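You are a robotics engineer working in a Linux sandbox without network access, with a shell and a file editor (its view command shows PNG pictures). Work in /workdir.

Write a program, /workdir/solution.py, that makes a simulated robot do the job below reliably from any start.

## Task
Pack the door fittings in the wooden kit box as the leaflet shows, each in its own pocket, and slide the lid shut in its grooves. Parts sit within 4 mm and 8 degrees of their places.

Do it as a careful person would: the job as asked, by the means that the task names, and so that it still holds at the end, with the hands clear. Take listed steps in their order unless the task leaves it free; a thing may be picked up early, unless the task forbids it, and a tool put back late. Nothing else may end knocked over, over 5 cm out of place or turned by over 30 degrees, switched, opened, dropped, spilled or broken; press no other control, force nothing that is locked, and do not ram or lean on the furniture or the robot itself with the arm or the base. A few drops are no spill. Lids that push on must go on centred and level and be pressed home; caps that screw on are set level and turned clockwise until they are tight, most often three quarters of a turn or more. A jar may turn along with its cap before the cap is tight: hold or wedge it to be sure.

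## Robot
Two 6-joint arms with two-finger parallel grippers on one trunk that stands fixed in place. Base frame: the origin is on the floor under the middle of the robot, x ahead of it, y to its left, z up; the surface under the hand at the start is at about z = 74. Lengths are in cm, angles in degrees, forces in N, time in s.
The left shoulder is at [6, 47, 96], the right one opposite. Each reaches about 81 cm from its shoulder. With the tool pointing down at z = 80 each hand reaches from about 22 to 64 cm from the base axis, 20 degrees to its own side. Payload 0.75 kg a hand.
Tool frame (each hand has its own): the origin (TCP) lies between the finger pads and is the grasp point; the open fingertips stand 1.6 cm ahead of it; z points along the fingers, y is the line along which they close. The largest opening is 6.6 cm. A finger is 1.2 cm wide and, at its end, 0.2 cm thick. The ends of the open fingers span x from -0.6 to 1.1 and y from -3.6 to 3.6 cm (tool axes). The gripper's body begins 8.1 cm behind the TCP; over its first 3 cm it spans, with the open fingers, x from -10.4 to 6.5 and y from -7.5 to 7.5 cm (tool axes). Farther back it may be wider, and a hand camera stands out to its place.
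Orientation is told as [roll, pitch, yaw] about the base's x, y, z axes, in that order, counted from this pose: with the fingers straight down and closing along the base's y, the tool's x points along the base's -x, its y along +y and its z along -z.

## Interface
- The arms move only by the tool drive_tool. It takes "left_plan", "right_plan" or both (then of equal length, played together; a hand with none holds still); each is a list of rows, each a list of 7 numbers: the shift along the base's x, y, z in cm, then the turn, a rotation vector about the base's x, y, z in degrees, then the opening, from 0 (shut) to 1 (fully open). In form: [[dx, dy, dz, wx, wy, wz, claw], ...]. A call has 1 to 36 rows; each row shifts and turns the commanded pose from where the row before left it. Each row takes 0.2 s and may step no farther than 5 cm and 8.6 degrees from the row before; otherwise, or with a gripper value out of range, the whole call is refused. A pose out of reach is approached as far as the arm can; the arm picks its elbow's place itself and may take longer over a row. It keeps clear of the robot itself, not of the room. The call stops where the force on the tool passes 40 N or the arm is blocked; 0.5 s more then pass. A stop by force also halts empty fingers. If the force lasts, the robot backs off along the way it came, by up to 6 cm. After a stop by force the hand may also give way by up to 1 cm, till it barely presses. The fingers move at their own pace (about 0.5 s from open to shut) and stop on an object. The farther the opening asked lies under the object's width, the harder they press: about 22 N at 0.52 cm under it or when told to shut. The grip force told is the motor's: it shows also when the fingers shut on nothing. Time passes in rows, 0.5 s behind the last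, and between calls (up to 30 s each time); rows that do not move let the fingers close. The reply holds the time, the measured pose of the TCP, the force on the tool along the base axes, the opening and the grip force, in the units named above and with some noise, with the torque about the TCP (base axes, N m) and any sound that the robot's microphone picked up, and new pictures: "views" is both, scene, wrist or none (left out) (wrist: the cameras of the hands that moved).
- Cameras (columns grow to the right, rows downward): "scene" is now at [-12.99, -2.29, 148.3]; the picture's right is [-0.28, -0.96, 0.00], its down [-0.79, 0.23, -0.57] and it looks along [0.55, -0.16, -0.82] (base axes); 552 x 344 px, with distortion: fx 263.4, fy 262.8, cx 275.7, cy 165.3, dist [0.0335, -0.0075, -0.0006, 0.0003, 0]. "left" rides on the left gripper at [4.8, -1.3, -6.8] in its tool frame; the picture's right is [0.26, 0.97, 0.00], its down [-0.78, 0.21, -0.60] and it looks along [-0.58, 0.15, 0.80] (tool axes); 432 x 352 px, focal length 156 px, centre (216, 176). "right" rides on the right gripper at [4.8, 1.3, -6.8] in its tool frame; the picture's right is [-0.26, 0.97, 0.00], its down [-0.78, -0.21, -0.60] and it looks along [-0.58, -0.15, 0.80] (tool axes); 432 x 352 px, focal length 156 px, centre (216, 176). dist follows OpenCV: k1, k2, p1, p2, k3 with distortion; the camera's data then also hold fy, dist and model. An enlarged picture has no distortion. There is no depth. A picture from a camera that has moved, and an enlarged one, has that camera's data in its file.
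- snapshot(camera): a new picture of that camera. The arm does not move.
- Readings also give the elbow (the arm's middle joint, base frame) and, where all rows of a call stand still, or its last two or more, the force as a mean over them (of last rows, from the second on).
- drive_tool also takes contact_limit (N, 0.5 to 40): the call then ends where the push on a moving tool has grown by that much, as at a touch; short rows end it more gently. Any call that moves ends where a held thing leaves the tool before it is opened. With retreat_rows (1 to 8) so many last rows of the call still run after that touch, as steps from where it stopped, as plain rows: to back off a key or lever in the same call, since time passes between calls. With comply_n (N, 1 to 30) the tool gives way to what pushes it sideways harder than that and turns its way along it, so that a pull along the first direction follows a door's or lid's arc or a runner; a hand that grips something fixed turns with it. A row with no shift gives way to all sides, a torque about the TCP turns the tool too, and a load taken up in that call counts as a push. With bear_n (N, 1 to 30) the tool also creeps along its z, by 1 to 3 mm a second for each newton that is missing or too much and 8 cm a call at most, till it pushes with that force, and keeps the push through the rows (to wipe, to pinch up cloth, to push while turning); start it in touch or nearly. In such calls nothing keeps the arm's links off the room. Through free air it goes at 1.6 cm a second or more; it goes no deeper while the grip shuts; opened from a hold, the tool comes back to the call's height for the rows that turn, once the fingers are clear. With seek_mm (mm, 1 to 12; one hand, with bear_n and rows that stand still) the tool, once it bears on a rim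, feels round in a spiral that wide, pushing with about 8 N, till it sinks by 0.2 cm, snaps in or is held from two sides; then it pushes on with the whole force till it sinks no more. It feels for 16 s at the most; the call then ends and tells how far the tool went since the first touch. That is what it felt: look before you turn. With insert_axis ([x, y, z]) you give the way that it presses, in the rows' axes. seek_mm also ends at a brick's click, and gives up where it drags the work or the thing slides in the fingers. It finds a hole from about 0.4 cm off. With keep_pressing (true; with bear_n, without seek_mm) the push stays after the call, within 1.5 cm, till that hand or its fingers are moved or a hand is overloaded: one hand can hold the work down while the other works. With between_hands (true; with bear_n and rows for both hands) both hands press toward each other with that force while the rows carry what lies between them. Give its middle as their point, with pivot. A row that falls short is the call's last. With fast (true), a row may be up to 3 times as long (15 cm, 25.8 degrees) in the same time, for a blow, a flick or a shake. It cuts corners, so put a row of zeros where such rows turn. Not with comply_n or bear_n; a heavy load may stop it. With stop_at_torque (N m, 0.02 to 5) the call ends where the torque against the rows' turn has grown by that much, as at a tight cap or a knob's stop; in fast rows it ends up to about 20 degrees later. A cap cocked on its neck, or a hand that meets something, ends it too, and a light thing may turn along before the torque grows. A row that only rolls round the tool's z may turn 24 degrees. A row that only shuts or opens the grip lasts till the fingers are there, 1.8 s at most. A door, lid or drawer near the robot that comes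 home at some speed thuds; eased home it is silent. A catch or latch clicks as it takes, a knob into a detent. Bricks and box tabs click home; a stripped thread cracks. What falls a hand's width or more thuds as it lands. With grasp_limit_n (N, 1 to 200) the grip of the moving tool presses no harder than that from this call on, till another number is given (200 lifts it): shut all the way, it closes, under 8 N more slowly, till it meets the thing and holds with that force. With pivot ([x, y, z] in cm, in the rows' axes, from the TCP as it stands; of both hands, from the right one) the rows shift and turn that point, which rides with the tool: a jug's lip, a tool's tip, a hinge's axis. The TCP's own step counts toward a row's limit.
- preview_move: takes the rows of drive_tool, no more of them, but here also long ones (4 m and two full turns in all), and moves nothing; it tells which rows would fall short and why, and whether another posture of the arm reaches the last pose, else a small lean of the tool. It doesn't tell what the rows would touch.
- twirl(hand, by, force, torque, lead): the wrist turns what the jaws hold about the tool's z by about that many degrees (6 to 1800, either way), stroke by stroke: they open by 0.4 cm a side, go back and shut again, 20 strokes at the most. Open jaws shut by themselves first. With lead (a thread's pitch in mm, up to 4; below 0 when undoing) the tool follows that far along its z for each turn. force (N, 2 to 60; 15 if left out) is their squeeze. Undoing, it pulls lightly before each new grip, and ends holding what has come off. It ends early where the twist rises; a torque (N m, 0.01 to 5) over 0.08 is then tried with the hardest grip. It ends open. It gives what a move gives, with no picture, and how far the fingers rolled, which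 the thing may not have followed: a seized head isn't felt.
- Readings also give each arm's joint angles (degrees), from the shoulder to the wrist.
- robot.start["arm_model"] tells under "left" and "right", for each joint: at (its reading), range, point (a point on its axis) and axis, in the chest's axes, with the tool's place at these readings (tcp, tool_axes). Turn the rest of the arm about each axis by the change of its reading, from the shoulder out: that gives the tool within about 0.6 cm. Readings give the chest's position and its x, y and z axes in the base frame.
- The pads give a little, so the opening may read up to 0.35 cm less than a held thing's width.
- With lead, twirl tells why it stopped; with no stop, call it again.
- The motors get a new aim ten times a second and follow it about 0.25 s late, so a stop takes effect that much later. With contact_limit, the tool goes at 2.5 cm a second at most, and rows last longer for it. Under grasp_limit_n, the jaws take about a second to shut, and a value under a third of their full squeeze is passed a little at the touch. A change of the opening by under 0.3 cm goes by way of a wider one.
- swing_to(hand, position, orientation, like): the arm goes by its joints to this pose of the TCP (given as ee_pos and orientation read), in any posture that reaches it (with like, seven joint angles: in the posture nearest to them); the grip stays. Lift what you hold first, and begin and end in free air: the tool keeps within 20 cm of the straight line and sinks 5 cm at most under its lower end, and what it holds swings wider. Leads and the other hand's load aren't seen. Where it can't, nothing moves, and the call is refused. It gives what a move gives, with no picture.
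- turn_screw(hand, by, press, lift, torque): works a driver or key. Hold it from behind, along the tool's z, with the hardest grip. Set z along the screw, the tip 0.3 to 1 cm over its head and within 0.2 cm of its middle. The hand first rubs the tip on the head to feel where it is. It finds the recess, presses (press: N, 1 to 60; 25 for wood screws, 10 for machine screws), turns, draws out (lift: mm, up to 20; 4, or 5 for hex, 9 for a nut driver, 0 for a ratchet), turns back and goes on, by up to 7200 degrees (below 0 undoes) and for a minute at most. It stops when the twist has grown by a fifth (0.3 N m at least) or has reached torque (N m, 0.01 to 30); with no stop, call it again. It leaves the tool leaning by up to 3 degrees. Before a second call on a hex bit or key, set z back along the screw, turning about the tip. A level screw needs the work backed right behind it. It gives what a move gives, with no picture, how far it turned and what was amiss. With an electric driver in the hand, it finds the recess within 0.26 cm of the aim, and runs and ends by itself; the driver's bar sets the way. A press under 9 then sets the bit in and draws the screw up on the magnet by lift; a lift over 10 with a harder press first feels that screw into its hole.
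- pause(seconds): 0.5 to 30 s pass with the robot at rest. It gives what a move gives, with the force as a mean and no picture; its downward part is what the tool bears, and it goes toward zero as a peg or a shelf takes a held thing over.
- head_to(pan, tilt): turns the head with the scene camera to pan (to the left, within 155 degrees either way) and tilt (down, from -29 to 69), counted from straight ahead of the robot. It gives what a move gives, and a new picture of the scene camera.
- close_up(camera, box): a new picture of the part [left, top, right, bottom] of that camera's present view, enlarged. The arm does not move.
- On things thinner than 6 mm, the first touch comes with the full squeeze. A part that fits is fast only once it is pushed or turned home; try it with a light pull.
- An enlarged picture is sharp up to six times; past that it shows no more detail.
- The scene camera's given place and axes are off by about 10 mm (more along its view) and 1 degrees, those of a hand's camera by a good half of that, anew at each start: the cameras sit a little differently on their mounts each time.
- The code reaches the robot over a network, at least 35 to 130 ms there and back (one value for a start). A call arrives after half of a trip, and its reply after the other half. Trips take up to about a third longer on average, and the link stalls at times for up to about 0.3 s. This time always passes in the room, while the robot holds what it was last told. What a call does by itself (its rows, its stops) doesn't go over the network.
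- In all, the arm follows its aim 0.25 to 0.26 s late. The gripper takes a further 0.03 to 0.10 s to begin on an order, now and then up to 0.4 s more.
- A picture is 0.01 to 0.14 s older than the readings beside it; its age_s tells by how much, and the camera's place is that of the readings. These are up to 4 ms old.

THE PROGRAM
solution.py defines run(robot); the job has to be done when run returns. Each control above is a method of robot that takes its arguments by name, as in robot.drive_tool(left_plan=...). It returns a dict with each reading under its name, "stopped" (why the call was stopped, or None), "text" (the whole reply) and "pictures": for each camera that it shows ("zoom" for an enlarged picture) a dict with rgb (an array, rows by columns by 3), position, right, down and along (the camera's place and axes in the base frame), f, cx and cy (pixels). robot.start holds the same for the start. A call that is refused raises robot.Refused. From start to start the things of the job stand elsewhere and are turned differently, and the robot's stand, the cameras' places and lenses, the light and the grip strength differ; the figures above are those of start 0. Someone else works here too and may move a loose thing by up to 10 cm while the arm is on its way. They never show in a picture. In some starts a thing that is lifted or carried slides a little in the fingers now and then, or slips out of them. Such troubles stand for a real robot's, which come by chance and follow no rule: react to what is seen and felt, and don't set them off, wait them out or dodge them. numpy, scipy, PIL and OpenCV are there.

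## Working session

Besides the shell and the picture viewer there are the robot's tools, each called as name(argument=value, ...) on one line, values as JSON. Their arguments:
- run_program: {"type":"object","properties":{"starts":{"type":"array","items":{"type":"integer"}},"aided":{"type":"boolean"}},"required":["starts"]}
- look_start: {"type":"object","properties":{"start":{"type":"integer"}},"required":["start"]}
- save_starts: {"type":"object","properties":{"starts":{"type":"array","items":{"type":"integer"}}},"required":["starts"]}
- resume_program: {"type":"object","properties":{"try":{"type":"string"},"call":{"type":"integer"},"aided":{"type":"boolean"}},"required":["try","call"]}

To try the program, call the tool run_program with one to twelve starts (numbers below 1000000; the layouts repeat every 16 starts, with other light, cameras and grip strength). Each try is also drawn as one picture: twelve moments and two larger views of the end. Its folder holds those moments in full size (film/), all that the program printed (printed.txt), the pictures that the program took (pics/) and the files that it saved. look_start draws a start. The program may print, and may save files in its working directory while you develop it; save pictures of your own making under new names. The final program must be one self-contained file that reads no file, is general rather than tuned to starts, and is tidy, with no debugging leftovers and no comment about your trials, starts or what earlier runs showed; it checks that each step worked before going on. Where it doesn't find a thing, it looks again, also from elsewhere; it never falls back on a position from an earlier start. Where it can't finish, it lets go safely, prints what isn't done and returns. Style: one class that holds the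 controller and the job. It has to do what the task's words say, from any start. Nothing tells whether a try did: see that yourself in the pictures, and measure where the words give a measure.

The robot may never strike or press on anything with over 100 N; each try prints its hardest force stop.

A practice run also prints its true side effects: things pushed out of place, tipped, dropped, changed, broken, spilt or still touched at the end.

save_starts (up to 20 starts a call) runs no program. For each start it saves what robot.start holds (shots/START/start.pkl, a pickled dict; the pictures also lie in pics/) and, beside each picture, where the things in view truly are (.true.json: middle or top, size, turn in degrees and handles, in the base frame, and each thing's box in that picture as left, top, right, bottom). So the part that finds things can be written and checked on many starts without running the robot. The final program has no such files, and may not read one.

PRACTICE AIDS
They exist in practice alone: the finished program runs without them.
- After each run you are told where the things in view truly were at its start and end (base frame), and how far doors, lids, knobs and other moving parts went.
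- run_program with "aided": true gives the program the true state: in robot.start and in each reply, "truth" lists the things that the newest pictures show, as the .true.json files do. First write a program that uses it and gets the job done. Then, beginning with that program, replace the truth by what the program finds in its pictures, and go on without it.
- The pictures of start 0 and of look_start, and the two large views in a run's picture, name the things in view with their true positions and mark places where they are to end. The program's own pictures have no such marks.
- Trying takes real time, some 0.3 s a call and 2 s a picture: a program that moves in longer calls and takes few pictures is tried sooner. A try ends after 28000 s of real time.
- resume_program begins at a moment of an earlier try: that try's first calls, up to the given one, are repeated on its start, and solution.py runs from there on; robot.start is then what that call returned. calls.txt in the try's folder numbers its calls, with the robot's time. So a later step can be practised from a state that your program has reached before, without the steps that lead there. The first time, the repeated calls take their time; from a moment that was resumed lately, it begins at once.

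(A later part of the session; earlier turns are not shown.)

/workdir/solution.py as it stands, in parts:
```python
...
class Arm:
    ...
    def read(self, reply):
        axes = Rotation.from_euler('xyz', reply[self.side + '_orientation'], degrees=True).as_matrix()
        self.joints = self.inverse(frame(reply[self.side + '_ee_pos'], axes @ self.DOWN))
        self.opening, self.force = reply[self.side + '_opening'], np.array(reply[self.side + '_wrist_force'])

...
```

```bash
cd /workdir && cat src/a_geometry.py src/b_shapes.py src/c_things.py
```

```text
"""Packs the door fittings into the kit box as the leaflet shows and slides the lid shut.

Lengths are in cm and angles in degrees. Poses are 4 x 4 matrices.
"""
import contextlib
import copy

import cv2
import numpy as np
from scipy import ndimage
from scipy.optimize import least_squares
from scipy.spatial import ConvexHull
from scipy.spatial.transform import Rotation

TABLE_Z = 74.0
UP = np.array([0.0, 0.0, 1.0])


# ---------------------------------------------------------------- geometry

def rot(vector):
    return Rotation.from_rotvec(np.radians(vector)).as_matrix()


def rotvec(matrix):
    return np.degrees(Rotation.from_matrix(matrix[:3, :3]).as_rotvec())


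def frame(place=(0, 0, 0), axes=None):
    pose = np.eye(4)
    pose[:3, 3] = place
    if axes is not None:
        pose[:3, :3] = axes
    return pose


def flat(x, y, z, yaw):
    return frame((x, y, z), rot((0, 0, yaw)))


def inv(pose):
    return frame(-pose[:3, :3].T @ pose[:3, 3], pose[:3, :3].T)


def carry(pose, points):
    return np.asarray(points, float) @ pose[:3, :3].T + pose[:3, 3]


def shifted(pose, shift):
    return frame(pose[:3, 3] + shift, pose[:3, :3])


def nudged(pose, step):
    """The pose shifted by step[:3] and turned about its own origin by step[3:]."""
    return frame(pose[:3, 3] + step[:3], rot(step[3:]) @ pose[:3, :3])


def gap(goal, pose):
    """The step that nudges pose onto goal."""
    return np.r_[goal[:3, 3] - pose[:3, 3], rotvec(goal[:3, :3] @ pose[:3, :3].T)]


def spread_about(pivot, pose, sizes):
    """Nudges of a pose, as columns, that come of shifts along and turns about the axes of a pivot."""
    shifts, turns = pivot[:3, :3] * sizes[:3], pivot[:3, :3] * sizes[3:]
    swings = np.cross(np.radians(turns.T), pose[:3, 3] - pivot[:3, 3]).T
    return np.block([[shifts, swings], [np.zeros((3, 3)), turns]])


def heading(vector):
    return np.degrees(np.arctan2(vector[1], vector[0]))


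def yaw_of(pose):
    return heading(pose[:3, 0])


def angle_between(a, b):
    return np.degrees(np.arccos(np.clip(np.dot(a, b) / norm(a) / norm(b), -1, 1)))


def turned_by(poses, pose):
    """The angles by which many poses are turned from one."""
    return np.degrees(np.arccos(np.clip((np.einsum('...ij,ij', poses[..., :3, :3], pose[:3, :3]) - 1) / 2, -1, 1)))


def wrap(angle, period=360.0):
    return (angle + period / 2) % period - period / 2


def norm(vectors):
    return np.linalg.norm(vectors, axis=-1)


def unit(vectors):
    return vectors / np.maximum(norm(vectors), 1e-9)[..., None]


def circle(x, y, radius, corners=32, phase=0.0):
    turn = np.radians(phase) + np.arange(corners) * 2 * np.pi / corners
    return np.c_[x + radius * np.cos(turn), y + radius * np.sin(turn)]


def rectangle(x0, x1, y0, y1):
    return np.array([[x0, y0], [x1, y0], [x1, y1], [x0, y1]], float)


def prism(outline, z0, z1):
    return np.vstack([np.c_[outline, np.full(len(outline), z)] for z in (z0, z1)])


def block(x0, x1, y0, y1, z0, z1):
    return prism(rectangle(x0, x1, y0, y1), z0, z1)


def bevelled(x0, x1, y0, y1, z0, z1, bevel):
    return np.vstack([block(x0 + x, x1 - x, y0 + y, y1 - y, z0 + z, z1 - z) for x, y, z in bevel * (1 - np.eye(3))])


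def turned(profile, corners=24, phase=0.0):
    """Corners of a round piece about z, from pairs of (z, radius)."""
    return np.vstack([np.c_[circle(0, 0, r, corners, phase), np.full(corners, z)] for z, r in profile])


def dotted(segments, spacing):
    """Points spread along line segments, and the direction at each."""
    points, ways = [], []
    for a, b in segments:
        count = max(1, int(round(norm(b - a) / spacing)))
        points.append(a + np.outer((np.arange(count) + 0.5) / count, b - a))
        ways.append(np.tile(unit(b - a), (count, 1)))
    return np.vstack(points), np.vstack(ways)


# ---------------------------------------------------------------- shapes of the things

# Brightness and warmth (red less blue) of upper faces, the table being (1, 0).
LOOKS = {'table': (1.0, 0.0), 'wood': (1.25, 0.72), 'foam': (0.88, -0.08), 'black': (0.3, 0.0),
         'white': (1.75, 0.15), 'yellow': (0.95, 1.3), 'red': (0.5, 0.65), 'metal': (1.5, 0.0),
         'walnut': (0.6, 0.35), 'finger': (0.15, 0.02), 'hole': (0.04, 0.0), 'unknown': (np.nan, np.nan)}
SIDE_SHADE = 0.45


class Solid:
    """A convex piece of one material."""

    def __init__(self, corners, look):
        hull = ConvexHull(corners)
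        self.corners = corners[hull.vertices]
        self.planes = np.unique(hull.equations.round(6), axis=0)
        self.look = np.array(LOOKS[look])
        self.middle = (corners.min(0) + corners.max(0)) / 2
        self.radius = norm(corners - self.middle).max()
        self.segments = []
        for face, near in enumerate(hull.neighbors):
            for k, other in enumerate(near):
                if other > face and hull.equations[face, :3] @ hull.equations[other, :3] < 0.9995:
                    self.segments.append(corners[np.delete(hull.simplices[face], k)])

    def cast(self, origin, rays, up):
        """Distance to the solid along each ray, and its look there."""
        depth, look = np.full(len(rays), np.inf), np.zeros((len(rays), 2))
        to_middle = self.middle - origin
        near = np.flatnonzero(to_middle @ to_middle - (rays @ to_middle) ** 2 < self.radius ** 2)
        if len(near):
            slope = rays[near] @ self.planes[:, :3].T
            slope[np.abs(slope) < 1e-9] = 1e-9
            reach = -(self.planes[:, :3] @ origin + self.planes[:, 3]) / slope
            entry = np.where(slope < 0, reach, -np.inf)
            first, last = entry.max(1), np.where(slope > 0, reach, np.inf).min(1)
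            depth[near] = np.where((first < last) & (last > 0), np.maximum(first, 0), np.inf)
            facing = np.clip(self.planes[entry.argmax(1), :3] @ up, 0, 1)
            look[near] = np.outer(SIDE_SHADE + (1 - SIDE_SHADE) * facing, self.look)
        return depth, look

    def tops(self, pose, spots):
        """The height of the solid's upper face over each spot of the table, or zero."""
        normals = self.planes[:, :3] @ pose[:3, :3].T
        rises = np.where(np.abs(normals[:, 2]) < 1e-4, 1e-4, normals[:, 2])
        levels = (normals @ pose[:3, 3] - self.planes[:, 3] - spots @ normals[:, :2].T) / rises
        upper, lower = levels[:, rises > 0].min(1), levels[:, rises < 0].max(1)
        return np.where(upper >= lower, upper, 0)

    def holds(self, points, margin):
        return (points @ self.planes[:, :3].T + self.planes[:, 3]).max(-1) < -margin


class Foam:
    """The insert of the box: a slab with pockets, each an outline and the height of its floor."""
    CELL = 0.015

    def __init__(self, half_x, half_y, top, bottom, pockets):
        self.half, self.top, self.bottom = np.array([half_x, half_y]), top, bottom
        self.corners = block(-half_x, half_x, -half_y, half_y, bottom, top)
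        self.floors = np.full((int(2 * half_y / self.CELL), int(2 * half_x / self.CELL)), top, np.float32)
        self.segments = []
        for outline, floor in sorted(pockets, key=lambda pocket: -pocket[1]):
            cells = np.round(((outline + self.half) / self.CELL - 0.5) * 16).astype(np.int32)
            cv2.fillPoly(self.floors, [cells], floor, shift=4)
        for outline, z in [(o, z) for o, floor in pockets for z in (top, floor)] + [
                (rectangle(-half_x, half_x, -half_y, half_y), top)]:
            ring = np.c_[outline, np.full(len(outline), z)]
            self.segments += list(zip(ring, np.roll(ring, -1, 0)))

    def floor_at(self, points):
        cells = ((points[..., :2] + self.half) / self.CELL).astype(int)
        rows, columns = self.floors.shape
        return self.floors[np.clip(cells[..., 1], 0, rows - 1), np.clip(cells[..., 0], 0, columns - 1)]

    def tops(self, pose, spots):
        own = (spots - pose[:2, 3]) @ pose[:2, :2]
        return np.where((np.abs(own) < self.half).all(1), pose[2, 3] + self.floor_at(own), 0)

    def cast(self, origin, rays, up):
        fall = np.maximum(-rays[:, 2], 1e-6)
        entry = (origin[2] - self.top) / fall
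        over = (np.abs(origin[:2] + rays[:, :2] * entry[:, None]) < self.half).all(1)
        depth, look = np.where(over, entry, np.inf), np.tile(LOOKS['foam'], (len(rays), 1))
        sunk = np.flatnonzero(over)
        sunk = sunk[self.floor_at(origin + rays[sunk] * entry[sunk, None]) < self.top - 0.01]
        if len(sunk):
            heights = np.linspace(self.top, self.bottom - 0.01, 41)
            reach = (origin[2] - heights) / fall[sunk, None]
            floors = self.floor_at(origin + rays[sunk, None] * reach[..., None])
            step, each = np.maximum((heights < floors).argmax(1), 1), np.arange(len(sunk))
            wall = floors[each, step] > floors[each, step - 1] + 0.01
            depth[sunk] = reach[each, step]
            look[sunk] *= np.where(wall, 0.35, 0.9)[:, None]
            look[sunk[~wall & (floors[each, step] < self.bottom + 0.01)]] = 0.85 * np.array(LOOKS['wood'])
        return depth, look


class Shape:
    """A rigid thing made of pieces, with points along its edges to be matched in pictures.

    The edges of bare pieces are not matched. A shiny thing may look lighter or darker than its ground.
    """

    def __init__(self, pieces, spacing, bare=(), shiny=False):
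        self.pieces, self.shiny = list(pieces) + list(bare), shiny
        self.points, self.ways = dotted([s for piece in pieces for s in piece.segments], spacing)
        self.corners = np.vstack([piece.corners for piece in pieces])


def cast(scene, origin, rays):
    """What rays from one point meet first in a scene, a list of (shape, pose)."""
    depth, look = np.full(len(rays), np.inf), np.tile(LOOKS['table'], (len(rays), 1))
    for shape, pose in scene:
        own_origin, own_rays = carry(inv(pose), origin), rays @ pose[:3, :3]
        for piece in shape.pieces:
            reach, seen = piece.cast(own_origin, own_rays, pose[2, :3])
            nearer = reach < depth
            depth[nearer], look[nearer] = reach[nearer], seen[nearer]
    return depth, look


BOX_TOP, LEDGE, FOAM_TOP, FLOOR = 6.86, 5.57, 2.0, 0.67
LID_HOME = 17.9
SPACER_SPOTS = [(-11.2 + 4.6 * i, 5.5) for i in range(4)]
DISC_SPOTS = [(1.2, -5.3), (6.3, -5.3)]
SCREW_SPOTS = [-11.8 + 2.8 * i for i in range(4)]
RACK_SPOTS = [-5.14 + 3.43 * i for i in range(4)]
PINCH = np.array([0.35, 0.0, 1.35])
SLACK = 0.6


def box_shape():
    """The box about the middle of its base: x along it, y towards its back wall."""
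    pockets = [(circle(x, y, 1.36), FLOOR) for x, y in SPACER_SPOTS]
    pockets += [(circle(x, y, 1.76), 1.26) for x, y in DISC_SPOTS]
    pockets += [(circle(10.0, 5.3, 1.61), FLOOR), (rectangle(10.04, 12.56, -7.46, -2.94), FLOOR),
                (rectangle(-13.6, -1.63, -4.58, -1.83), 0.88)]
    stop = np.array([[-1.86, -1.26], [1.86, -1.26], [1.86, -0.78], [2.88, -0.78],
                     [2.88, 0.78], [1.86, 0.78], [1.86, 1.26], [-1.86, 1.26]])
    pockets += [(stop + [2.2, 0.2], FLOOR), (stop * [-1, 1] + [10.4, 0.2], FLOOR)]
    for x in SCREW_SPOTS:
        pockets += [(rectangle(x - 0.515, x + 0.515, -1.83, 0.38), 1.54),
                    (rectangle(x - 0.515, x + 0.515, -6.74, -4.58), 1.54),
                    (rectangle(x - 0.88, x + 0.88, -7.54, -6.74), 1.1)]
    walls = [block(-14, 14, 8.5, 9.4, 0, BOX_TOP), block(-14, 14, -9.4, -8.5, 0, LEDGE)]
    for side in (1, -1):
        walls += [block(14 * side, 15 * side, -9.4, 9.4, 0, LEDGE),
                  block(14.55 * side, 15 * side, -9.4, 9.4, LEDGE, BOX_TOP),
                  block(14 * side, 14.55 * side, -6.6, 9.4, LEDGE, BOX_TOP)]
    return Shape([Solid(wall, 'wood') for wall in walls] + [Foam(14, 8.5, FOAM_TOP, FLOOR, pockets)], 0.3)


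def lid_shape():
    corner = np.array([[14.45, 8.42], [13.97, 8.9]])
    board = np.vstack([corner, corner[::-1] * [-1, 1], -corner, -corner[::-1] * [-1, 1]])
    return Shape([Solid(prism(board, 0, 0.6), 'wood'), Solid(block(-4.9, 4.9, -0.8, 0.8, 0.6, 2.4), 'walnut')], 0.3)


def rack_shape():
    """The screw rest: two bars with a slot for each screw, its head towards -y."""
    blocks = [(-7.3, 7.3, -4.85, 4.8, 0, 0.6), (-7.3, 7.3, -4.85, -4.05, 0.6, 2), (-7.3, 7.3, -4.05, -3.25, 0.6, 1.1),
              (-7.3, 7.3, -3.25, -1.2, 0.6, 1.54), (-7.3, 7.3, 1.8, 3.87, 0.6, 1.54), (-7.3, 7.3, 3.87, 4.8, 0.6, 2)]
    for half, y0, y1, floor in ((0.88, -4.05, -3.25, 1.1), (0.515, -3.25, -1.2, 1.54), (0.515, 1.8, 3.87, 1.54)):
        ribs = np.r_[-7.3, np.add.outer(RACK_SPOTS, (-half, half)).ravel(), 7.3].reshape(-1, 2)
        blocks += [(x0, x1, y0, y1, floor, 2) for x0, x1 in ribs]
    return Shape([Solid(block(*sizes), 'wood') for sizes in blocks], 0.25)


def screw_shape():
    pieces = [turned([(-3.8, 0.82), (-3.22, 0.82)], 6), turned([(-3.22, 0.445), (-0.5, 0.445)], 12, 15),
              turned([(-0.5, 0.4), (3.08, 0.4), (3.8, 0.03)], 12, 15)]
    return Shape([Solid(piece[:, [0, 2, 1]], 'black') for piece in pieces], 0.15)


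def guide_shape():
    fin = np.vstack([block(-0.29, 0.29, -2.16, 2.16, -1.3, 1.6), block(-0.19, 0.19, -2.06, 2.06, -1.3, 1.7)])
    pieces = [Solid(block(-1.2, 1.2, -2.2, 2.2, -1.7, -1.3), 'metal'), Solid(fin, 'metal')]
    holes = [Solid(prism(circle(0.78 * side, 1.2 * side, 0.225, 16), -1.7, -1.295), 'hole') for side in (1, -1)]
    return Shape(pieces + holes, 0.15, shiny=True)


def disc_shape():
    return Shape([Solid(turned([(-0.9, 1.6), (-0.78, 1.705), (0.78, 1.705), (0.9, 1.61)], 32), 'white'),
                  Solid(turned([(-0.905, 0.296), (0.905, 0.296)], 12), 'black')], 0.15)


def stop_shape():
    body = [bevelled(-2.3, 1.29, y0, y1, -1.8, top, 0.065)
            for y0, y1, top in ((-1.2, 1.2, -0.18), (-1.2, -0.37, 1.8), (0.37, 1.2, 1.8))]
    bumper = turned([(1.29, 0.705), (2.0, 0.705), (2.3, 0.51)], 16)[:, [2, 0, 1]] - 0.9 * UP
    return Shape([Solid(piece, 'black') for piece in body] + [Solid(bumper, 'red')], 0.15)


def wax_shape():
    return Shape([Solid(turned([(-2.3, 1.4), (-2.14, 1.55), (0.5, 1.55), (1.0, 1.05)], 32), 'yellow'),
                  Solid(turned([(1.0, 1.052), (2.21, 1.052), (2.3, 0.96)], 24), 'black')], 0.15)


def spacer_shape():
    return Shape([Solid(turned([(-1.9, 1.19), (-1.79, 1.303), (1.79, 1.303), (1.9, 1.19)], 24), 'black'),
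                  Solid(turned([(-1.905, 0.548), (1.905, 0.548)], 16), 'hole')], 0.15)


def finger_section(z):
    """The corners of a finger's cut at a place along the tool; y counts outward from the gap."""
    x0, x1, outer = (np.interp(z, (-8, -5, -2, 1.49), values) for values in (
        (-3.0, -2.54, -1.43, -0.14), (2.7, 2.14, 1.51, 0.84), (3.0, 2.96, 1.76, 0.18)))
    return np.c_[rectangle(x0, x1, 0.104 * (1.5 - z), outer), np.full(4, z)]


def fingers_shape(opening):
    ring = circle(1.43, -5.14, 1.4, 12)
    knuckle = np.vstack([np.c_[ring[:, 0], np.full(12, y), ring[:, 1]] for y in (0.6, 2.7)] + [finger_section(-8)])
    blades = [np.vstack([finger_section(z) for z in ends]) for ends in ((1.49, -2), (-2, -5))]

    def pair(corners, look):
        return [Solid((corners + [0, opening / 2, 0]) * [1, side, 1], look) for side in (1, -1)]

    return Shape(pair(blades[0], 'finger') + pair(blades[1], 'finger'), 0.12, bare=pair(knuckle, 'unknown'))


def hand_points():
    """Points on the shut hand's lower skin, and the way that each goes for a centimetre of opening."""
    cuts = [finger_section(z) for z in (1.49, 1.0, 0.4, -0.3, -1.1, -2, -3, -4, -5, -6.4)]
    finger = np.vstack(cuts + [(cut[2:3] + cut[3:]) / 2 for cut in cuts])
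    body = []
    for x0, x1, half, z in ((-3.8, 3.8, 8.0, -7.5), (4.0, 7.0, 2.8, -6.2), (-10.9, -4.5, 2.8, -7.5),
                            (-10.9, 4.5, 2.8, -12.5), (-3.8, 3.8, 8.0, -11.5)):
        rim = np.c_[rectangle(x0, x1, -half, half), np.full(4, z)]
        body += [rim, dotted(zip(rim, np.roll(rim, 1, 0)), 1.0 if z > -10 else 3.0)[0]]
    points = np.vstack([finger, finger * [1, -1, 1]] + body)
    ways = np.zeros_like(points)
    ways[:2 * len(finger), 1] = np.repeat([0.5, -0.5], len(finger))
    return points, ways


HAND_POINTS, HAND_WAYS = hand_points()
HAND_BULK = Shape([Solid(block(*sizes), 'unknown') for sizes in (
    (-4, 4, -8, 8, -13, -7), (-11.5, 7.5, -3.5, 3.5, -14, -5), (-4.5, 4.5, -4.5, 4.5, -24, -13))], 9.0)
FOREARM_BULK = Shape([Solid(block(-32, 3, -4, 4, -4, 4), 'unknown')], 9.0)
PLATFORM_EDGE, PLATFORM_TOP = 17.2, 83.5
PLATFORM = Shape([Solid(block(-10, PLATFORM_EDGE + 2.1, -61.5, 61.5, 77.3, PLATFORM_TOP), 'unknown')], 9.0)


def hand_at(openings):
    return HAND_POINTS + np.multiply.outer(openings, HAND_WAYS)


class Kind:
    """A sort of thing: its shape, how it may be gripped, how it can lie, and the turns that leave it as it was.

    A pinch is a point, the line along which the fingers close there, the width, and a cost.
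    The first rest is the usual one; a thing that is let go at one of its tilts falls into it.
    """

    def __init__(self, name, shape, pinches=(), rests=((0, 0, 0),), turns=((0, 0, 0),), axis=None, tilts=()):
        self.name, self.shape, self.axis = name, shape, axis
        self.turns = np.array([frame(axes=rot(turn)) for turn in turns])
        if axis == 2:
            self.turns = np.array([flat(0, 0, 0, yaw) @ turn for turn in self.turns for yaw in range(0, 360, 15)])
        self.rests, self.tilts = ([frame(-UP * (shape.corners @ rot(turn)[2]).min(), rot(turn)) for turn in group]
                                  for group in (rests, tilts))
        self.radius = norm(shape.corners[:, :2]).max()
        self.small = self.radius < 5
        grips = [(self.grip(point, line * side, swing), width, cost)
                 for point, line, width, cost in pinches for side in ((1,) if axis == 2 else (1, -1))
                 for swing in (range(-180, 180, 10) if len(rests) > 1 else range(-60, 61, 10))]
        if axis == 1:
            grips = [(shifted(grip, -grip[:3, 2] * sunk), width, cost + 4 * sunk) for grip, width, cost in grips
                     if (sunk := self.sunk(grip, width)) < 0.5]
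        grips = [grip for grip in grips if not self.fouls(*grip[:2])]
        self.grips, self.widths, self.costs = (np.array([grip[k] for grip in grips]) for k in range(3))

    @staticmethod
    def grip(point, line, swing):
        """The tool's pose in the thing's frame when it pinches a point."""
        along = rot(line * swing) @ unit(line * line[2] - UP)
        axes = np.c_[np.cross(line, along), line, along]
        return frame(point - axes @ PINCH, axes)

    def sunk(self, grip, width):
        """How far a grip must draw back for the fingertips just to touch the table."""
        tool = self.rests[0] @ grip
        return max((carry(tool, hand_at(width + SLACK))[:, 2].min() + 0.17) / tool[2, 2], 0)

    def fouls(self, grip, width):
        points = carry(grip, hand_at(width + 0.2))
        return any(piece.holds(points, 0.03).any() for piece in self.shape.pieces if isinstance(piece, Solid))

    def yaws(self, pose, step):
        """The turns about the upright, a step apart, that make the thing look different from its present pose."""
        if self.axis == 2:
            return range(0, 1 if abs(pose[2, 2]) > 0.98 else 180 if len(self.turns) > 24 else 360, step)
        return range(0, 360 // len(self.turns) if pose[2, 2] > 0.98 else 360, step)

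    def levelled(self, pose):
        """The same pose, spun about the thing's own round axis till its x lies level."""
        if self.axis is None or abs(pose[2, self.axis]) > 0.98:
            return pose
        axis = pose[:3, self.axis]
        x = unit(np.cross(axis, UP))
        return frame(pose[:3, 3], np.c_[x, axis, np.cross(x, axis)] if self.axis == 1 else
                     np.c_[x, np.cross(axis, x), axis])


X, Y = np.eye(3)[:2]
HALF_TURN = ((0, 0, 0), (0, 0, 180))
FLIP = ((0, 0, 0), (180, 0, 0))
ON_SIDE = ((0, 0, 0), (90, 0, 0))
BOX = Kind('box', box_shape(), [((x, y, z - 1.5), Y, 0.9, abs(x)) for x in (-1.5, 0, 1.5)
                                for y, z in ((-8.95, LEDGE), (8.95, BOX_TOP))])
LID = Kind('lid', lid_shape(), [((0, 0, 1.2), Y, 1.6, 0)], turns=HALF_TURN)
RACK = Kind('screw rest', rack_shape())
SCREW = Kind('coach screw', screw_shape(), axis=1, rests=((-2.2, 0, 0),), pinches=[
    (rot((0, roll, 0)) @ (0, y, -0.25), rot((0, roll, 0)) @ X, 0.85, 0.8 * abs(y - 0.4))
    for y in (-2.1, -1.2, -0.3, 0.4, 1.3, 2.2) for roll in (-35, -28, -20, -10, 0, 10, 20, 28, 35)])
GUIDE = Kind('floor guide', guide_shape(), turns=HALF_TURN, rests=((0, 0, 0), (0, 107, 0)), tilts=((0, 20, 0),),
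             pinches=[((0, 0, 0.5), X, 0.5, 0), ((0, 0, 1.0), X, 0.5, 0.5), ((0, 0, 0.6), Y, 4.4, 2.0)])
DISC = Kind('anti-jump disc', disc_shape(), [((0, 0, 0.3), X, 3.4, 0)], ON_SIDE, FLIP, axis=2)
STOP = Kind('track stop', stop_shape(), rests=((0, 0, 0), (90, 0, 0), (-90, 0, 0), (0, -90, 0), (180, 0, 0)),
            pinches=[((-0.5, 0, 0.2), Y, 2.4, 0), ((-0.5, 0.75, 0.8), X, 3.6, 2.0), ((-0.5, -0.75, 0.8), X, 3.6, 2.0)])
WAX = Kind('wax pot', wax_shape(), [((0, 0, -0.2), X, 3.1, 0), ((0, 0, 1.55), X, 2.14, 1.0)],
           ON_SIDE + ((180, 0, 0),), axis=2)
SPACER = Kind('wall spacer', spacer_shape(), [((0, 0, 0.2), X, 2.6, 0), ((0, 0, 0.9), X, 2.6, 0.5)],
              ON_SIDE, FLIP, axis=2)

# The seats of the parts in the box, in the order of the leaflet.
SEATS = ([(SCREW, flat(x, -3.64, 2.0, 0)) for x in SCREW_SPOTS]
         + [(GUIDE, flat(11.3, -5.2, 2.35, 0))] + [(DISC, flat(x, y, 2.13, 0)) for x, y in DISC_SPOTS]
         + [(STOP, flat(2.7, 0.2, 2.45, 0)), (STOP, flat(9.9, 0.2, 2.45, 180))]
         + [(WAX, flat(10.0, 5.3, 2.95, 0))] + [(SPACER, flat(x, y, 2.55, 0)) for x, y in SPACER_SPOTS])
LARGE, SMALL = (LID, BOX, RACK), (WAX, DISC, STOP, SPACER, SCREW, GUIDE)


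class Thing:
    """A thing on the table. What is packed has a seat, its pose in the box. Snags are mishaps in the hand."""

    def __init__(self, kind, pose):
        self.kind, self.pose, self.seat, self.snags = kind, pose, None, 0

    @property
    def place(self):
        return self.pose[:3, 3]

    @property
    def corners(self):
        return carry(self.pose, self.kind.shape.corners)
```

```bash
cd /workdir && grep -n "^import\|^from\|print(\|^class \|^def run" solution.py; echo ---; grep -n "#" solution.py; echo ---; grep -niE "trial|layout|debug|truth|\bruns?\b|start [0-9]|todo|open\(|\.save|imwrite|sleep" solution.py; echo ---; python3 - <<'E'
import ast,re
s=open('/workdir/solution.py').read(); t=ast.parse(s)
names=[n.name for n in ast.walk(t) if isinstance(n,(ast.FunctionDef,ast.ClassDef))]+[x.id for n in t.body if isinstance(n,ast.Assign) for y in n.targets for x in ast.walk(y) if isinstance(x,ast.Name)]
print('unused:',[n for n in names if len(re.findall(r'\b'+n+r'\b',s))<2])
E
for r in runs/043_* runs/044_*; do cmp -s solution.py $r/solution.py || echo differs $r; done; cat runs/04[34]_*/printed.txt | sed 's/in row.*hand)//' | sort | uniq -c
```

```text
5:import contextlib
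6:import copy
8:import cv2
9:import numpy as np
10:from scipy import ndimage
11:from scipy.optimize import least_squares
12:from scipy.spatial import ConvexHull
13:from scipy.spatial.transform import Rotation
144:class Solid:
188:class Foam:
233:class Shape:
384:class Kind:
470:class Thing:
492:class View:
560:class Outline:
630:class Fit:
731:class Arm:
838:class Calibration:
897:class Chart:
920:class Ground(Chart):
953:class Site:
986:class Move:
1058:class TopView(Chart):
1318:class Trouble(Exception):
1330:class KitPacker:
2062:                print(f'Setback: {trouble}')
2460:        print(f'Not done: the lid is not shut. Still to be packed: {lacking}.')
2462:            print(f'Last trouble: {self.mishaps[-1]}.')
2465:def run(robot):
2468:        print('Done: all fittings are in their pockets and the lid is shut.')
---
19:# ---------------------------------------------------------------- geometry
135:# ---------------------------------------------------------------- shapes of the things
137:# Brightness and warmth (red less blue) of upper faces, the table being (1, 0).
462:# The seats of the parts in the box, in the order of the leaflet.
485:# ---------------------------------------------------------------- pictures
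716:# ---------------------------------------------------------------- arms
895:# ---------------------------------------------------------------- planning
1009:# ---------------------------------------------------------------- finding things from above
1316:# ---------------------------------------------------------------- the controller and the job
1360:    # ------------------------------------------------------------ moving
1475:    # ------------------------------------------------------------ looking
1680:    # ------------------------------------------------------------ planning
1751:    # ------------------------------------------------------------ handling
2067:    # ------------------------------------------------------------ making room
2163:    # ------------------------------------------------------------ packing
2356:    # ------------------------------------------------------------ closing
2440:    # ------------------------------------------------------------ the job
---
898:    """Values on a grid of the table; rows run along x and columns along y."""
1203:        trials = [self.match(kind, flat(*place[:2], TABLE_Z, yaw) @ rest, layers, reach)
1205:        scores = np.array([score for score, _ in trials])
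1208:        return [max((self.match(kind, nudged(trials[peak][1], (0, 0, 0, 0, 0, turn)), layers, 0.2 * kind.radius)
1209:                     for turn in (0, -7, -3.5, 3.5, 7)), key=lambda trial: trial[0])
1287:        wanted, found, trials = list(wanted), [], {}
1293:                    if (kind, seed) not in trials:
1294:                        trials[kind, seed] = self.candidates(kind, seed, layers, any_way_up)
1295:                    offers += [(merit - doubt(kind, pose[:3, 3]), kind, pose) for merit, pose in trials[kind, seed]]
1302:            trials = {(other, seed): trial for (other, seed), trial in trials.items()
2465:def run(robot):
---
unused: ['on_plane']
     16 Done: all fittings are in their pockets and the lid is shut.
      5 Setback: stopped : the held thing left the tool; the commanded pose is now the measured one
      1 Setback: the anti-jump disc is not where it was
      2 Setback: the coach screw does not find its pocket
      1 Setback: the coach screw is not where it was
      1 Setback: the coach screw lies badly in the fingers
      2 Setback: the track stop is not where it was
      1 Setback: the wall spacer does not find its pocket
      2 Setback: the wax pot is not where it was
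      1 Setback: there is no way to grip the coach screw
```

```bash
cd /workdir && cat src/d_vision.py src/e_arm.py && sed -n 1,56p src/f_planning.py
```

```text
# ---------------------------------------------------------------- pictures

def told_pose(picture):
    left, _, right = np.linalg.svd(np.array([picture[k] for k in ('right', 'down', 'along')], float).T)
    return frame(picture['position'], left @ right)


class View:
    """A picture and its camera, whose pose has the picture's right, down and along as axes."""

    def __init__(self, picture, pose=None):
        self.picture, self.pose = picture, told_pose(picture) if pose is None else pose
        self.focal = np.array([picture['f'], picture.get('fy', picture['f'])], float)
        self.centre = np.array([picture['cx'], picture['cy']], float)
        self.dist = picture.get('dist')
        self.rgb = np.asarray(picture['rgb'], np.float32)
        self.size = np.array(self.rgb.shape[1::-1])
        red, _, blue = self.rgb.transpose(2, 0, 1)
        light = self.rgb.mean(2)
        grey = (light > np.percentile(light, 40)) & (np.abs(red - blue) < 0.3 * light)
        balance = np.median(red[grey] / blue[grey]) if grey.sum() > 500 else 1.08
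        self.channels = np.dstack([light, red - balance * blue]).astype(np.float32)

    def around(self, points, margin=25):
        """The part of the view that shows some points."""
        pixels, part = self.project(points), copy.copy(self)
        low = np.clip(pixels.min(0) - margin, 0, self.size - 8).astype(int)
        high = np.clip(pixels.max(0) + margin, low + 8, self.size).astype(int)
        part.rgb, part.channels = (image[low[1]:high[1], low[0]:high[0]] for image in (self.rgb, self.channels))
        part.centre, part.size = self.centre - low, high - low
        return part

    def project(self, points):
        local = carry(inv(self.pose), points)
        xy = local[..., :2] / np.maximum(local[..., 2:], 0.05)
        if self.dist is not None:
            square = np.minimum((xy ** 2).sum(-1, keepdims=True), 4)
            xy = xy * (1 + self.dist[0] * square + self.dist[1] * square ** 2)
        return xy * self.focal + self.centre

    def rays(self, pixels):
        xy = seen = (np.asarray(pixels, float) - self.centre) / self.focal
        for _ in range(0 if self.dist is None else 4):
            square = (xy ** 2).sum(-1, keepdims=True)
            xy = seen / (1 + self.dist[0] * square + self.dist[1] * square ** 2)
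        return unit(np.concatenate([xy, np.ones_like(xy[..., :1])], -1) @ self.pose[:3, :3].T)

    def on_plane(self, pixels, z):
        rays = self.rays(pixels)
        return self.pose[:3, 3] + rays * ((z - self.pose[2, 3]) / np.minimum(rays[..., 2:], -0.01))

    def inside(self, pixels, margin=0.0):
        return ((pixels > margin) & (pixels < self.size - margin)).all(-1)

    def sample(self, pixels, image=None):
        image = self.channels if image is None else image
        places = (np.asarray(pixels) - 0.5).astype(np.float32)
        return cv2.remap(image, places[..., 0], places[..., 1], cv2.INTER_LINEAR, borderMode=cv2.BORDER_REPLICATE)

    def redrawn(self, focal, size):
        """The picture as a centred lens without distortion would show it. What it does not cover is zero."""
        lenses = [np.array([[fx, 0, cx - 0.5], [0, fy, cy - 0.5], [0, 0, 1]])
                  for fx, fy, cx, cy in ((*self.focal, *self.centre), (focal, focal, *size / 2))]
        dist = np.zeros(5) if self.dist is None else np.array(self.dist, float)
        maps = cv2.initUndistortRectifyMap(lenses[0], dist, None, lenses[1], size.tolist(), cv2.CV_32FC1)
        return cv2.remap(self.rgb + 0.01, *maps, cv2.INTER_LINEAR)

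    def slopes(self, blur):
        """Changes of both channels to the right and downward, against the brightness nearby."""
        soft = cv2.GaussianBlur(self.channels, (0, 0), blur)
        size = 2 * int(1.5 * blur + 1) + 1
        scale = (cv2.dilate(soft[..., 0], np.ones((size, size))) + 6)[..., None] / (2.5 * blur + 1)
        return np.dstack([np.gradient(soft, axis=1) / scale, np.gradient(soft, axis=0) / scale])


class Outline:
    """The edge points of a shape that should show in a view, and the contrast across each."""

    def __init__(self, view, shape, pose, others, most=900):
        self.view, self.shiny = view, shape.shiny
        origin = view.pose[:3, 3]
        points, ways = carry(pose, shape.points), shape.ways @ pose[:3, :3].T
        pixels = view.project(points)
        along = view.project(points + 0.01 * ways) - pixels
        ahead = (points - origin) @ view.pose[:3, 2]
        keep = np.flatnonzero(view.inside(pixels, 3) & (ahead > 1.5)
                              & (norm(along) * ahead > 0.003 * view.focal[0]))
        pixels, across = pixels[keep], unit(along[keep]) @ np.array([[0, 1], [-1, 0]])
        probe = np.maximum(1.4, 0.06 * view.focal[0] / ahead[keep, None]) * across
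        rays = view.rays(np.vstack([pixels + k * probe for k in (-1, 1, 0, -0.35, 0.35)]))
        depth, look = cast([(shape, pose)] + list(others), origin, rays)
        before, after, _, just_before, just_after = look.reshape(5, -1, 2)
        scale = np.maximum(before[:, :1], after[:, :1]) + 0.08
        contrast, sharp = (after - before) / scale, (just_after - just_before) / scale
        shown = depth.reshape(5, -1)[2] > norm(points[keep] - origin) - 0.12
        with np.errstate(invalid='ignore'):
            plain = (norm(contrast) > 0.24) & (norm(after - before) > 0.2)
            good = np.flatnonzero(shown & plain & (norm(sharp - contrast) < 0.5 * norm(contrast)))
        if len(good) > most:
            good = good[np.linspace(0, len(good) - 1, most).astype(int)]
        self.index = keep[good]
        self.points, self.across, self.contrast = shape.points[self.index], across[good], contrast[good]

    def motion(self, pose):
        """The pixels of the points, and how they move with each of the six parts of a nudge."""
        pixels = self.view.project(carry(pose, self.points))
        moved = [self.view.project(carry(nudged(pose, 0.01 * step), self.points)) for step in np.eye(6)]
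        return pixels, (np.stack(moved, -1) - pixels[..., None]) / 0.01

    def agreement(self, change):
        """How well changes of the two channels, one row for each point, match the contrast expected."""
        if self.shiny:
            return np.abs(change[..., 0]) / 0.25
        way = unit(self.contrast)[:, None]
        along = (change * way).sum(-1)
        aside = np.abs(change[..., 0] * way[..., 1] - change[..., 1] * way[..., 0])
        return (along - 0.4 * aside) / np.minimum(norm(self.contrast), 0.6)[:, None]

    def scores(self, pose, steps, slopes):
        """How well each of many nudges of the pose lays the points on edges of the picture."""
        pixels, motion = self.motion(pose)
        seen = self.view.sample(pixels[:, None] + (motion @ steps.T).transpose(0, 2, 1), slopes)
        change = seen[..., :2] * self.across[:, None, :1] + seen[..., 2:] * self.across[:, None, 1:]
        return np.clip(self.agreement(change), -0.2, 0.7).sum(0)

    def search(self, pixels, reach):
        """For each point, the way across to the best edge within reach pixels, and its strength."""
        offsets = np.arange(-2 * np.ceil(reach) - 3, 2 * np.ceil(reach) + 4) / 2
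        line = pixels[:, None] + offsets[:, None] * self.across[:, None]
        side = 0.8 * self.across[:, None, ::-1] * [1, -1]
        profile = (self.view.sample(line) + self.view.sample(line + side) + self.view.sample(line - side)) / 3
        change = (profile[:, 4:] - profile[:, :-4]) / (profile[..., 0].max(1) + 6)[:, None, None]
        match = self.agreement(change)
        if self.shiny:
            match -= 1.5 * np.median(match)
        before, middle, after = match[:, :-2], match[:, 1:-1], match[:, 2:]
        offsets = offsets[3:-3]
        merit = np.sqrt(np.clip(middle, 0, 1)) * np.exp(-0.6 * (offsets / reach) ** 2)
        merit[(middle < before) | (middle < after)] = 0
        each, best = np.arange(len(pixels)), merit.argmax(1)
        before, middle, after = before[each, best], middle[each, best], after[each, best]
        fine = np.clip(0.25 * (after - before) / np.maximum(2 * middle - before - after, 1e-6), -0.25, 0.25)
        return offsets[best] + fine, np.where(merit[each, best] > 0, np.clip(middle, 0, 1), 0)


class Fit:
    """The pose of a shape that best lays its edges on those in the views.

    spread holds the standard deviations of the guess, as a nudge, or a matrix whose columns are
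    independent nudges. Afterwards share is the part of the expected edge points that were found,
    and information the inverse covariance that the pictures alone give.
    """

    def __init__(self, views, shape, guess, spread, others=(), start=None, sweep=True):
        self.views, self.shape, self.others, self.guess = views, shape, others, guess
        self.spread = np.diag(spread) if np.ndim(spread) == 1 else spread
        self.pose = guess if start is None else start
        self.share, self.found, self.information = 0.0, 0, np.zeros((6, 6))
        if sweep:
            self.sweep()
        self.refine()

    def outlines(self, most):
        outlines = [Outline(view, self.shape, self.pose, self.others, most) for view in self.views]
        return [outline for outline in outlines if len(outline.points) > 3]

    def sweep(self):
        """Draws poses about the guess, in rounds that narrow, and keeps the best."""
        random = np.random.default_rng(0)
        centres, width = np.zeros((1, 6)), 1.2
        outlines = self.outlines(220)
        if not outlines:
            return
        motions = [outline.motion(self.pose)[1] @ self.spread for outline in outlines]
        travel = [np.sqrt((motion ** 2).sum((1, 2)).mean()) for motion in motions]
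        stiffness = sum(np.einsum('nij,nik->jk', m, m) / len(m) / t ** 2 for m, t in zip(motions, travel))
        strengths, ways = np.linalg.eigh(stiffness / len(motions))
        for _ in range(7):
            sizes = np.minimum(width / np.sqrt(np.maximum(strengths / strengths[-1], 1e-6)), 1.1)
            draws = centres[np.arange(1200) % len(centres)] + (random.normal(size=(1200, 6)) * sizes) @ ways.T
            draws[:len(centres)] = centres
            blurs = [np.clip(0.25 * width * t, 1.0, 6.0) for t in travel]
            merit = sum(o.scores(self.pose, draws @ self.spread.T, o.view.slopes(blur))
                        for o, blur in zip(outlines, blurs))
            merit -= 0.002 * sum(len(o.points) for o in outlines) * (draws ** 2).sum(1)
            centres = draws[np.argsort(-merit)[:10]]
            if width * max(travel) < 2.5:
                break
            width *= 0.45
        self.pose = nudged(self.pose, self.spread @ centres[0])

    def refine(self):
        prior = np.linalg.inv(self.spread @ self.spread.T + 1e-10 * np.eye(6))
        for round_, reach in enumerate((6, 4, 4, 3, 3, 2, 2)):
            if round_ % 3 == 0:
                outlines = self.outlines(900)
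            if not outlines:
                self.share, self.found = 0.0, 0
                return
            rows, offsets, strengths = [], [], []
            for outline in outlines:
                pixels, motion = outline.motion(self.pose)
                offset, strength = outline.search(pixels, reach)
                rows.append(np.einsum('ni,nij->nj', outline.across, motion))
                offsets.append(offset)
                strengths.append(strength)
            rows, offsets, strengths = np.vstack(rows), np.concatenate(offsets), np.concatenate(strengths)
            trust = np.clip((strengths - 0.12) / 0.3, 0, 1)
            step = np.zeros(6)
            for _ in range(4):
                miss = offsets - rows @ step
                weights = trust / (1 + (miss / (0.3 * reach)) ** 2) ** 2
                self.information = (rows.T * weights) @ rows
                step = np.linalg.solve(self.information + prior,
                                       (rows.T * weights) @ offsets + prior @ gap(self.guess, self.pose))
            self.pose = nudged(self.pose, step)
        found = (np.abs(miss) < 1.2) & (strengths > 0.2)
        self.found, self.share = int(found.sum()), found.mean()

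    def redness(self, piece):
        """Above zero if the views are red where a piece of the shape should show, and below zero if they are not."""
        points, total = carry(self.pose, 0.6 * piece.corners + 0.4 * piece.middle), 0.0
        for view in self.views:
            origin, pixels = view.pose[:3, 3], view.project(points)
            _, look = cast([(self.shape, self.pose)] + list(self.others), origin, unit(points - origin))
            red, green, blue = view.sample(pixels[None], view.rgb)[0].T
            shown = view.inside(pixels) & (look[:, 1] > look[:, 0])
            total += np.mean(shown * ((red + blue - 2 * green) / (red + green + blue + 10) - 0.1))
        return total


# ---------------------------------------------------------------- arms

STILL = np.array([0.025, 0.05, 0.07, 0.1, 0.08, 0.15])


def spins(axis, angles):
    """Turns about one of the three axes, for an array of angles."""
    cos, sin = np.cos(np.radians(angles)), np.sin(np.radians(angles))
    i, j = (axis + 1) % 3, (axis + 2) % 3
    turns = np.zeros(np.shape(angles) + (3, 3))
    turns[..., axis, axis] = 1
    turns[..., i, i], turns[..., i, j], turns[..., j, i], turns[..., j, j] = cos, -sin, sin, cos
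    return turns


class Arm:
    """The geometry of an arm, its state, and what has been learned of its errors.

    Its joints are the bearing, the rise of the upper arm, the bend of the elbow, and the roll,
    bend and roll of the wrist. The true joints are the read ones plus offsets. A joint moves only
    when its aim leads it by sag plus or minus play, which is how the friction shows.
    """
    TOOL = np.array([[0.0, 0, 1], [0, 1, 0], [-1, 0, 0]])
    DOWN = np.diag([-1.0, 1, -1])

    def __init__(self, side, start):
        model = start['arm_model'][side]
        points = np.array(model['point'])
        self.side, self.sign = side, 1 if side == 'left' else -1
        self.shoulder = points[1] + start['chest position']
        self.upper, self.fore = norm(points[3] - points[1]), norm(points[5] - points[3])
        self.hand = norm(model['tcp'] - points[5])
        self.offsets = np.zeros(6)
        self.read(start)
        self.lowest_rise = self.joints[1] - (model['range'][1][1] - model['at'][1])
        self.aim, self.claw = self.joints + self.sag(self.joints), 1.0
        self.load, self.held, self.width = None, None, None
        self.told_mount = inv(self.pose) @ told_pose(start['pictures'][side])
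        self.mount = self.told_mount

    def read(self, reply):
        axes = Rotation.from_euler('xyz', reply[self.side + '_orientation'], degrees=True).as_matrix()
        self.joints = self.inverse(frame(reply[self.side + '_ee_pos'], axes @ self.DOWN))
        self.opening, self.force = reply[self.side + '_opening'], np.array(reply[self.side + '_wrist_force'])

    @property
    def pose(self):
        return self.forward(self.joints + self.offsets)

    @property
    def camera(self):
        return self.pose @ self.mount

    def skin(self, tool):
        """Points on the hand and on what it holds, with the tool at a pose."""
        load = [] if self.load is None else [carry(self.held, self.load.kind.shape.corners)]
        return carry(tool, np.vstack([hand_at(self.opening)] + load))

    def shapes(self):
        """Rough shapes and poses of the fingers, the hand and the forearm, to tell what they hide."""
        bearing, rise, elbow = (self.joints + self.offsets)[:3]
        fore = frame(carry(self.pose, -self.hand * UP), spins(2, bearing) @ spins(1, elbow - rise))
        return [(fingers_shape(self.opening), self.pose), (HAND_BULK, self.pose), (FOREARM_BULK, fore)]

    def forward(self, joints):
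        bearing, rise, elbow, roll, bend, spin = np.moveaxis(joints, -1, 0)
        upper, fore = spins(2, bearing) @ spins(1, -rise), spins(2, bearing) @ spins(1, elbow - rise)
        hand = fore @ spins(0, roll) @ spins(1, bend) @ spins(0, spin)
        poses = np.tile(np.eye(4), np.shape(bearing) + (1, 1))
        poses[..., :3, :3] = hand @ self.TOOL
        poses[..., :3, 3] = (self.shoulder + self.upper * upper[..., 0] + self.fore * fore[..., 0]
                             + self.hand * hand[..., 0])
        return poses

    def inverse(self, poses):
        """The joints for tool poses; a pose out of reach gives a straight elbow."""
        wrist = poses[..., :3, 3] - self.hand * poses[..., :3, 2] - self.shoulder
        bearing = np.degrees(np.arctan2(wrist[..., 1], wrist[..., 0]))
        elbow = np.arccos(np.clip((norm(wrist) ** 2 - self.upper ** 2 - self.fore ** 2)
                                  / (2 * self.upper * self.fore), -1, 1))
        rise = np.degrees(np.arctan2(wrist[..., 2], norm(wrist[..., :2]))
                          + np.arctan2(self.fore * np.sin(elbow), self.upper + self.fore * np.cos(elbow)))
        fore = spins(2, bearing) @ spins(1, np.degrees(elbow) - rise)
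        hand = np.swapaxes(fore, -1, -2) @ poses[..., :3, :3] @ self.TOOL.T
        rest = np.degrees([elbow, np.arctan2(hand[..., 1, 0], -hand[..., 2, 0]),
                           np.arccos(np.clip(hand[..., 0, 0], -1, 1)),
                           np.arctan2(hand[..., 0, 1], hand[..., 0, 2])])
        return np.stack([bearing, rise, *rest], -1)

    def strain(self, poses):
        """Zero for poses well within reach, one at the border of what may be asked, more beyond."""
        _, rise, elbow, roll, bend, spin = np.moveaxis(self.inverse(poses), -1, 0)
        return np.max([0 * rise, (45 - elbow) / 23, (elbow - 135) / 15, (self.lowest_rise + 7.3 - rise) / 6,
                       (np.abs(roll) - 50) / 50, (35 - bend) / 23, (bend - 108) / 12,
                       (np.abs(spin) - 140) / 25], axis=0)

    def drawn_in(self, pose, stretch=0.982):
        """The pose drawn towards the shoulder, till the arm needs no more than a part of its length."""
        wrist = pose[:3, 3] - self.hand * pose[:3, 2] - self.shoulder
        reach = np.sqrt((stretch * (self.upper + self.fore)) ** 2 - wrist[2] ** 2)
        return shifted(pose, unit(wrist * [1, 1, 0]) * min(reach - norm(wrist[:2]), 0))

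    @staticmethod
    def sag(joints):
        upper, fore = np.cos(np.radians([joints[1], joints[1] - joints[2]]))
        return np.array([0, 1.1 * upper + 0.45 * fore, -0.45 * fore, 0, 0, 0])

    @staticmethod
    def play(joints):
        return np.array([0.11, 0.85 + 0.35 * np.cos(np.radians(joints[1])), 0.42, 0.16, 0.18, 0.15])

    def reckon_aim(self, ways):
        """Infers the aim, which drifts, from where the free joints rest after being pushed the given ways."""
        middle, play = self.joints + self.sag(self.joints), self.play(self.joints)
        self.aim = np.where(ways, middle + ways * play, np.clip(self.aim, middle - play, middle + play))


def tool_axes(yaw, lean=0.0):
    """The tool pointing down, turned by yaw; a lean above zero tips the hand towards its camera."""
    return rot((0, 0, yaw)) @ rot((0, -lean, 0)) @ Arm.DOWN


class Calibration:
    """Finds the joint offsets and camera mounts of both arms from their sights of things on the table."""
    PRIOR = np.array([1.2, 1.2, 1.2, 2.0, 2.0, 2.0, 0.6, 0.6, 0.6, 0.7, 0.7, 0.7])
    NOISE = np.array([0.03, 0.03, 0.04, 0.12, 0.12, 0.12])
    FINGER_NOISE = np.array([0.05, 0.04, 0.07, 0.35, 0.35, 0.15])

    def __init__(self, arms, things):
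        self.arms, self.things = arms, things
        self.errors = np.zeros((len(arms), 12))
        self.marks = np.array([(*thing.place[:2], yaw_of(thing.pose)) for thing in things])
        self.sights, self.mount_sights = [], []
        self.apply()

    def sights_of(self, thing):
        return sum(self.things[sight[1]] is thing for sight in self.sights)

    def add(self, arm, thing, fit):
        doubt = 4 * np.linalg.inv(fit.information + 1e-3 * np.eye(6))
        lever = np.eye(6)
        lever[:3, 3:] = np.radians(np.cross(np.eye(3), arm.pose[:3, 3] - fit.pose[:3, 3])).T
        doubt = lever @ doubt @ lever.T + np.diag(self.NOISE ** 2)
        self.sights.append((self.arms.index(arm), self.things.index(thing), arm.joints, inv(fit.pose) @ arm.camera,
                            np.linalg.inv(np.linalg.cholesky(doubt))))

    def add_fingers(self, arm, fit):
        self.mount_sights.append((arm, inv(fit.pose) @ arm.camera, np.diag(1 / self.FINGER_NOISE)))

    def misses(self, values):
        errors, marks = values[:self.errors.size].reshape(self.errors.shape), values[self.errors.size:].reshape(-1, 3)
        which, mark, joints, cameras, weights = (np.array(column) for column in zip(*self.sights))
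        places = np.array([flat(x, y, TABLE_Z, yaw) for x, y, yaw in marks])
        misses = [(errors / self.PRIOR).ravel(), (marks - self.marks).ravel() / 20]
        for index, arm in enumerate(self.arms):
            mount, own = nudged(arm.told_mount, errors[index, 6:]), which == index
            misses += [weight @ gap(seen, mount) for other, seen, weight in self.mount_sights if other is arm]
            if own.any():
                seen = places[mark[own]] @ cameras[own] @ inv(mount)
                reckoned = arm.forward(joints[own] + errors[index, :6])
                turn = Rotation.from_matrix(seen[:, :3, :3] @ reckoned[:, :3, :3].transpose(0, 2, 1))
                steps = np.c_[seen[:, :3, 3] - reckoned[:, :3, 3], np.degrees(turn.as_rotvec())]
                misses.append(np.einsum('nij,nj->ni', weights[own], steps).ravel())
        return np.concatenate(misses)

    def solve(self):
        start = np.r_[self.errors.ravel(), self.marks.ravel()]
        rough = least_squares(self.misses, start, loss='soft_l1', f_scale=2.5, max_nfev=15)
        self.errors = rough.x[:self.errors.size].reshape(self.errors.shape)
        self.marks = rough.x[self.errors.size:].reshape(-1, 3)
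        self.apply()

    def apply(self):
        for arm, errors in zip(self.arms, self.errors):
            arm.offsets, arm.mount = errors[:6], nudged(arm.told_mount, errors[6:])
        for thing, (x, y, yaw) in zip(self.things, self.marks):
            thing.pose = flat(x, y, TABLE_Z, yaw)


# ---------------------------------------------------------------- planning

class Chart:
    """Values on a grid of the table; rows run along x and columns along y."""

    def __init__(self, low, high, cell, value):
        self.low, self.cell = np.array(low, float), cell
        self.values = np.full(np.ceil((np.array(high) - self.low) / cell).astype(int), value, np.float32)

    def cells(self, points):
        cells = ((np.asarray(points)[..., :2] - self.low) / self.cell).astype(int)
        return tuple(np.clip(cells[..., k], 0, self.values.shape[k] - 1) for k in (0, 1))

    def at(self, points):
        return self.values[self.cells(points)]

    def with_values(self, values):
        chart = Chart(self.low, self.low, self.cell, 0)
        chart.values = values
        return chart

    def spots(self):
        return self.low + self.cell * (np.moveaxis(np.indices(self.values.shape), 0, -1) + 0.5)


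class Ground(Chart):
    """The heights of all that stands round a place, to tell how much room a hand would have."""
    MARGINS = np.array([0.1, 0.25, 0.45, 0.7, 1.1])

    def __init__(self, things, clutter, middle, half=20.0, cell=0.1):
        super().__init__(middle[:2] - half, middle[:2] + half, cell, 0)
        spots = self.spots()
        self.values[:] = clutter.at(spots)
        for thing in things:
            for piece in thing.kind.shape.pieces:
                rows, columns = self.cells(carry(thing.pose, piece.corners))
                part = np.s_[rows.min():rows.max() + 1, columns.min():columns.max() + 1]
                tops = piece.tops(thing.pose, spots[part].reshape(-1, 2))
                self.values[part] = np.maximum(self.values[part], tops.reshape(spots[part].shape[:2]))
        self.grown = [cv2.dilate(self.values, cv2.getStructuringElement(cv2.MORPH_ELLIPSE, (size, size)))
                      for size in 2 * np.round(self.MARGINS / cell).astype(int) + 1]

    def room(self, tools, openings):
        """The margin that the hand keeps at each of many poses; zero where it would hit something."""
        rooms = np.zeros(len(tools))
        for first in range(0, len(tools), 400):
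            some = np.s_[first:first + 400]
            points = hand_at(openings[some]) @ tools[some, :3, :3].transpose(0, 2, 1) + tools[some, None, :3, 3]
            cells = self.cells(points)
            for margin, heights in zip(self.MARGINS, self.grown):
                rooms[some][(points[..., 2] > heights[cells] - 0.2).all(1)] = margin
        return rooms

    def lift(self, points):
```

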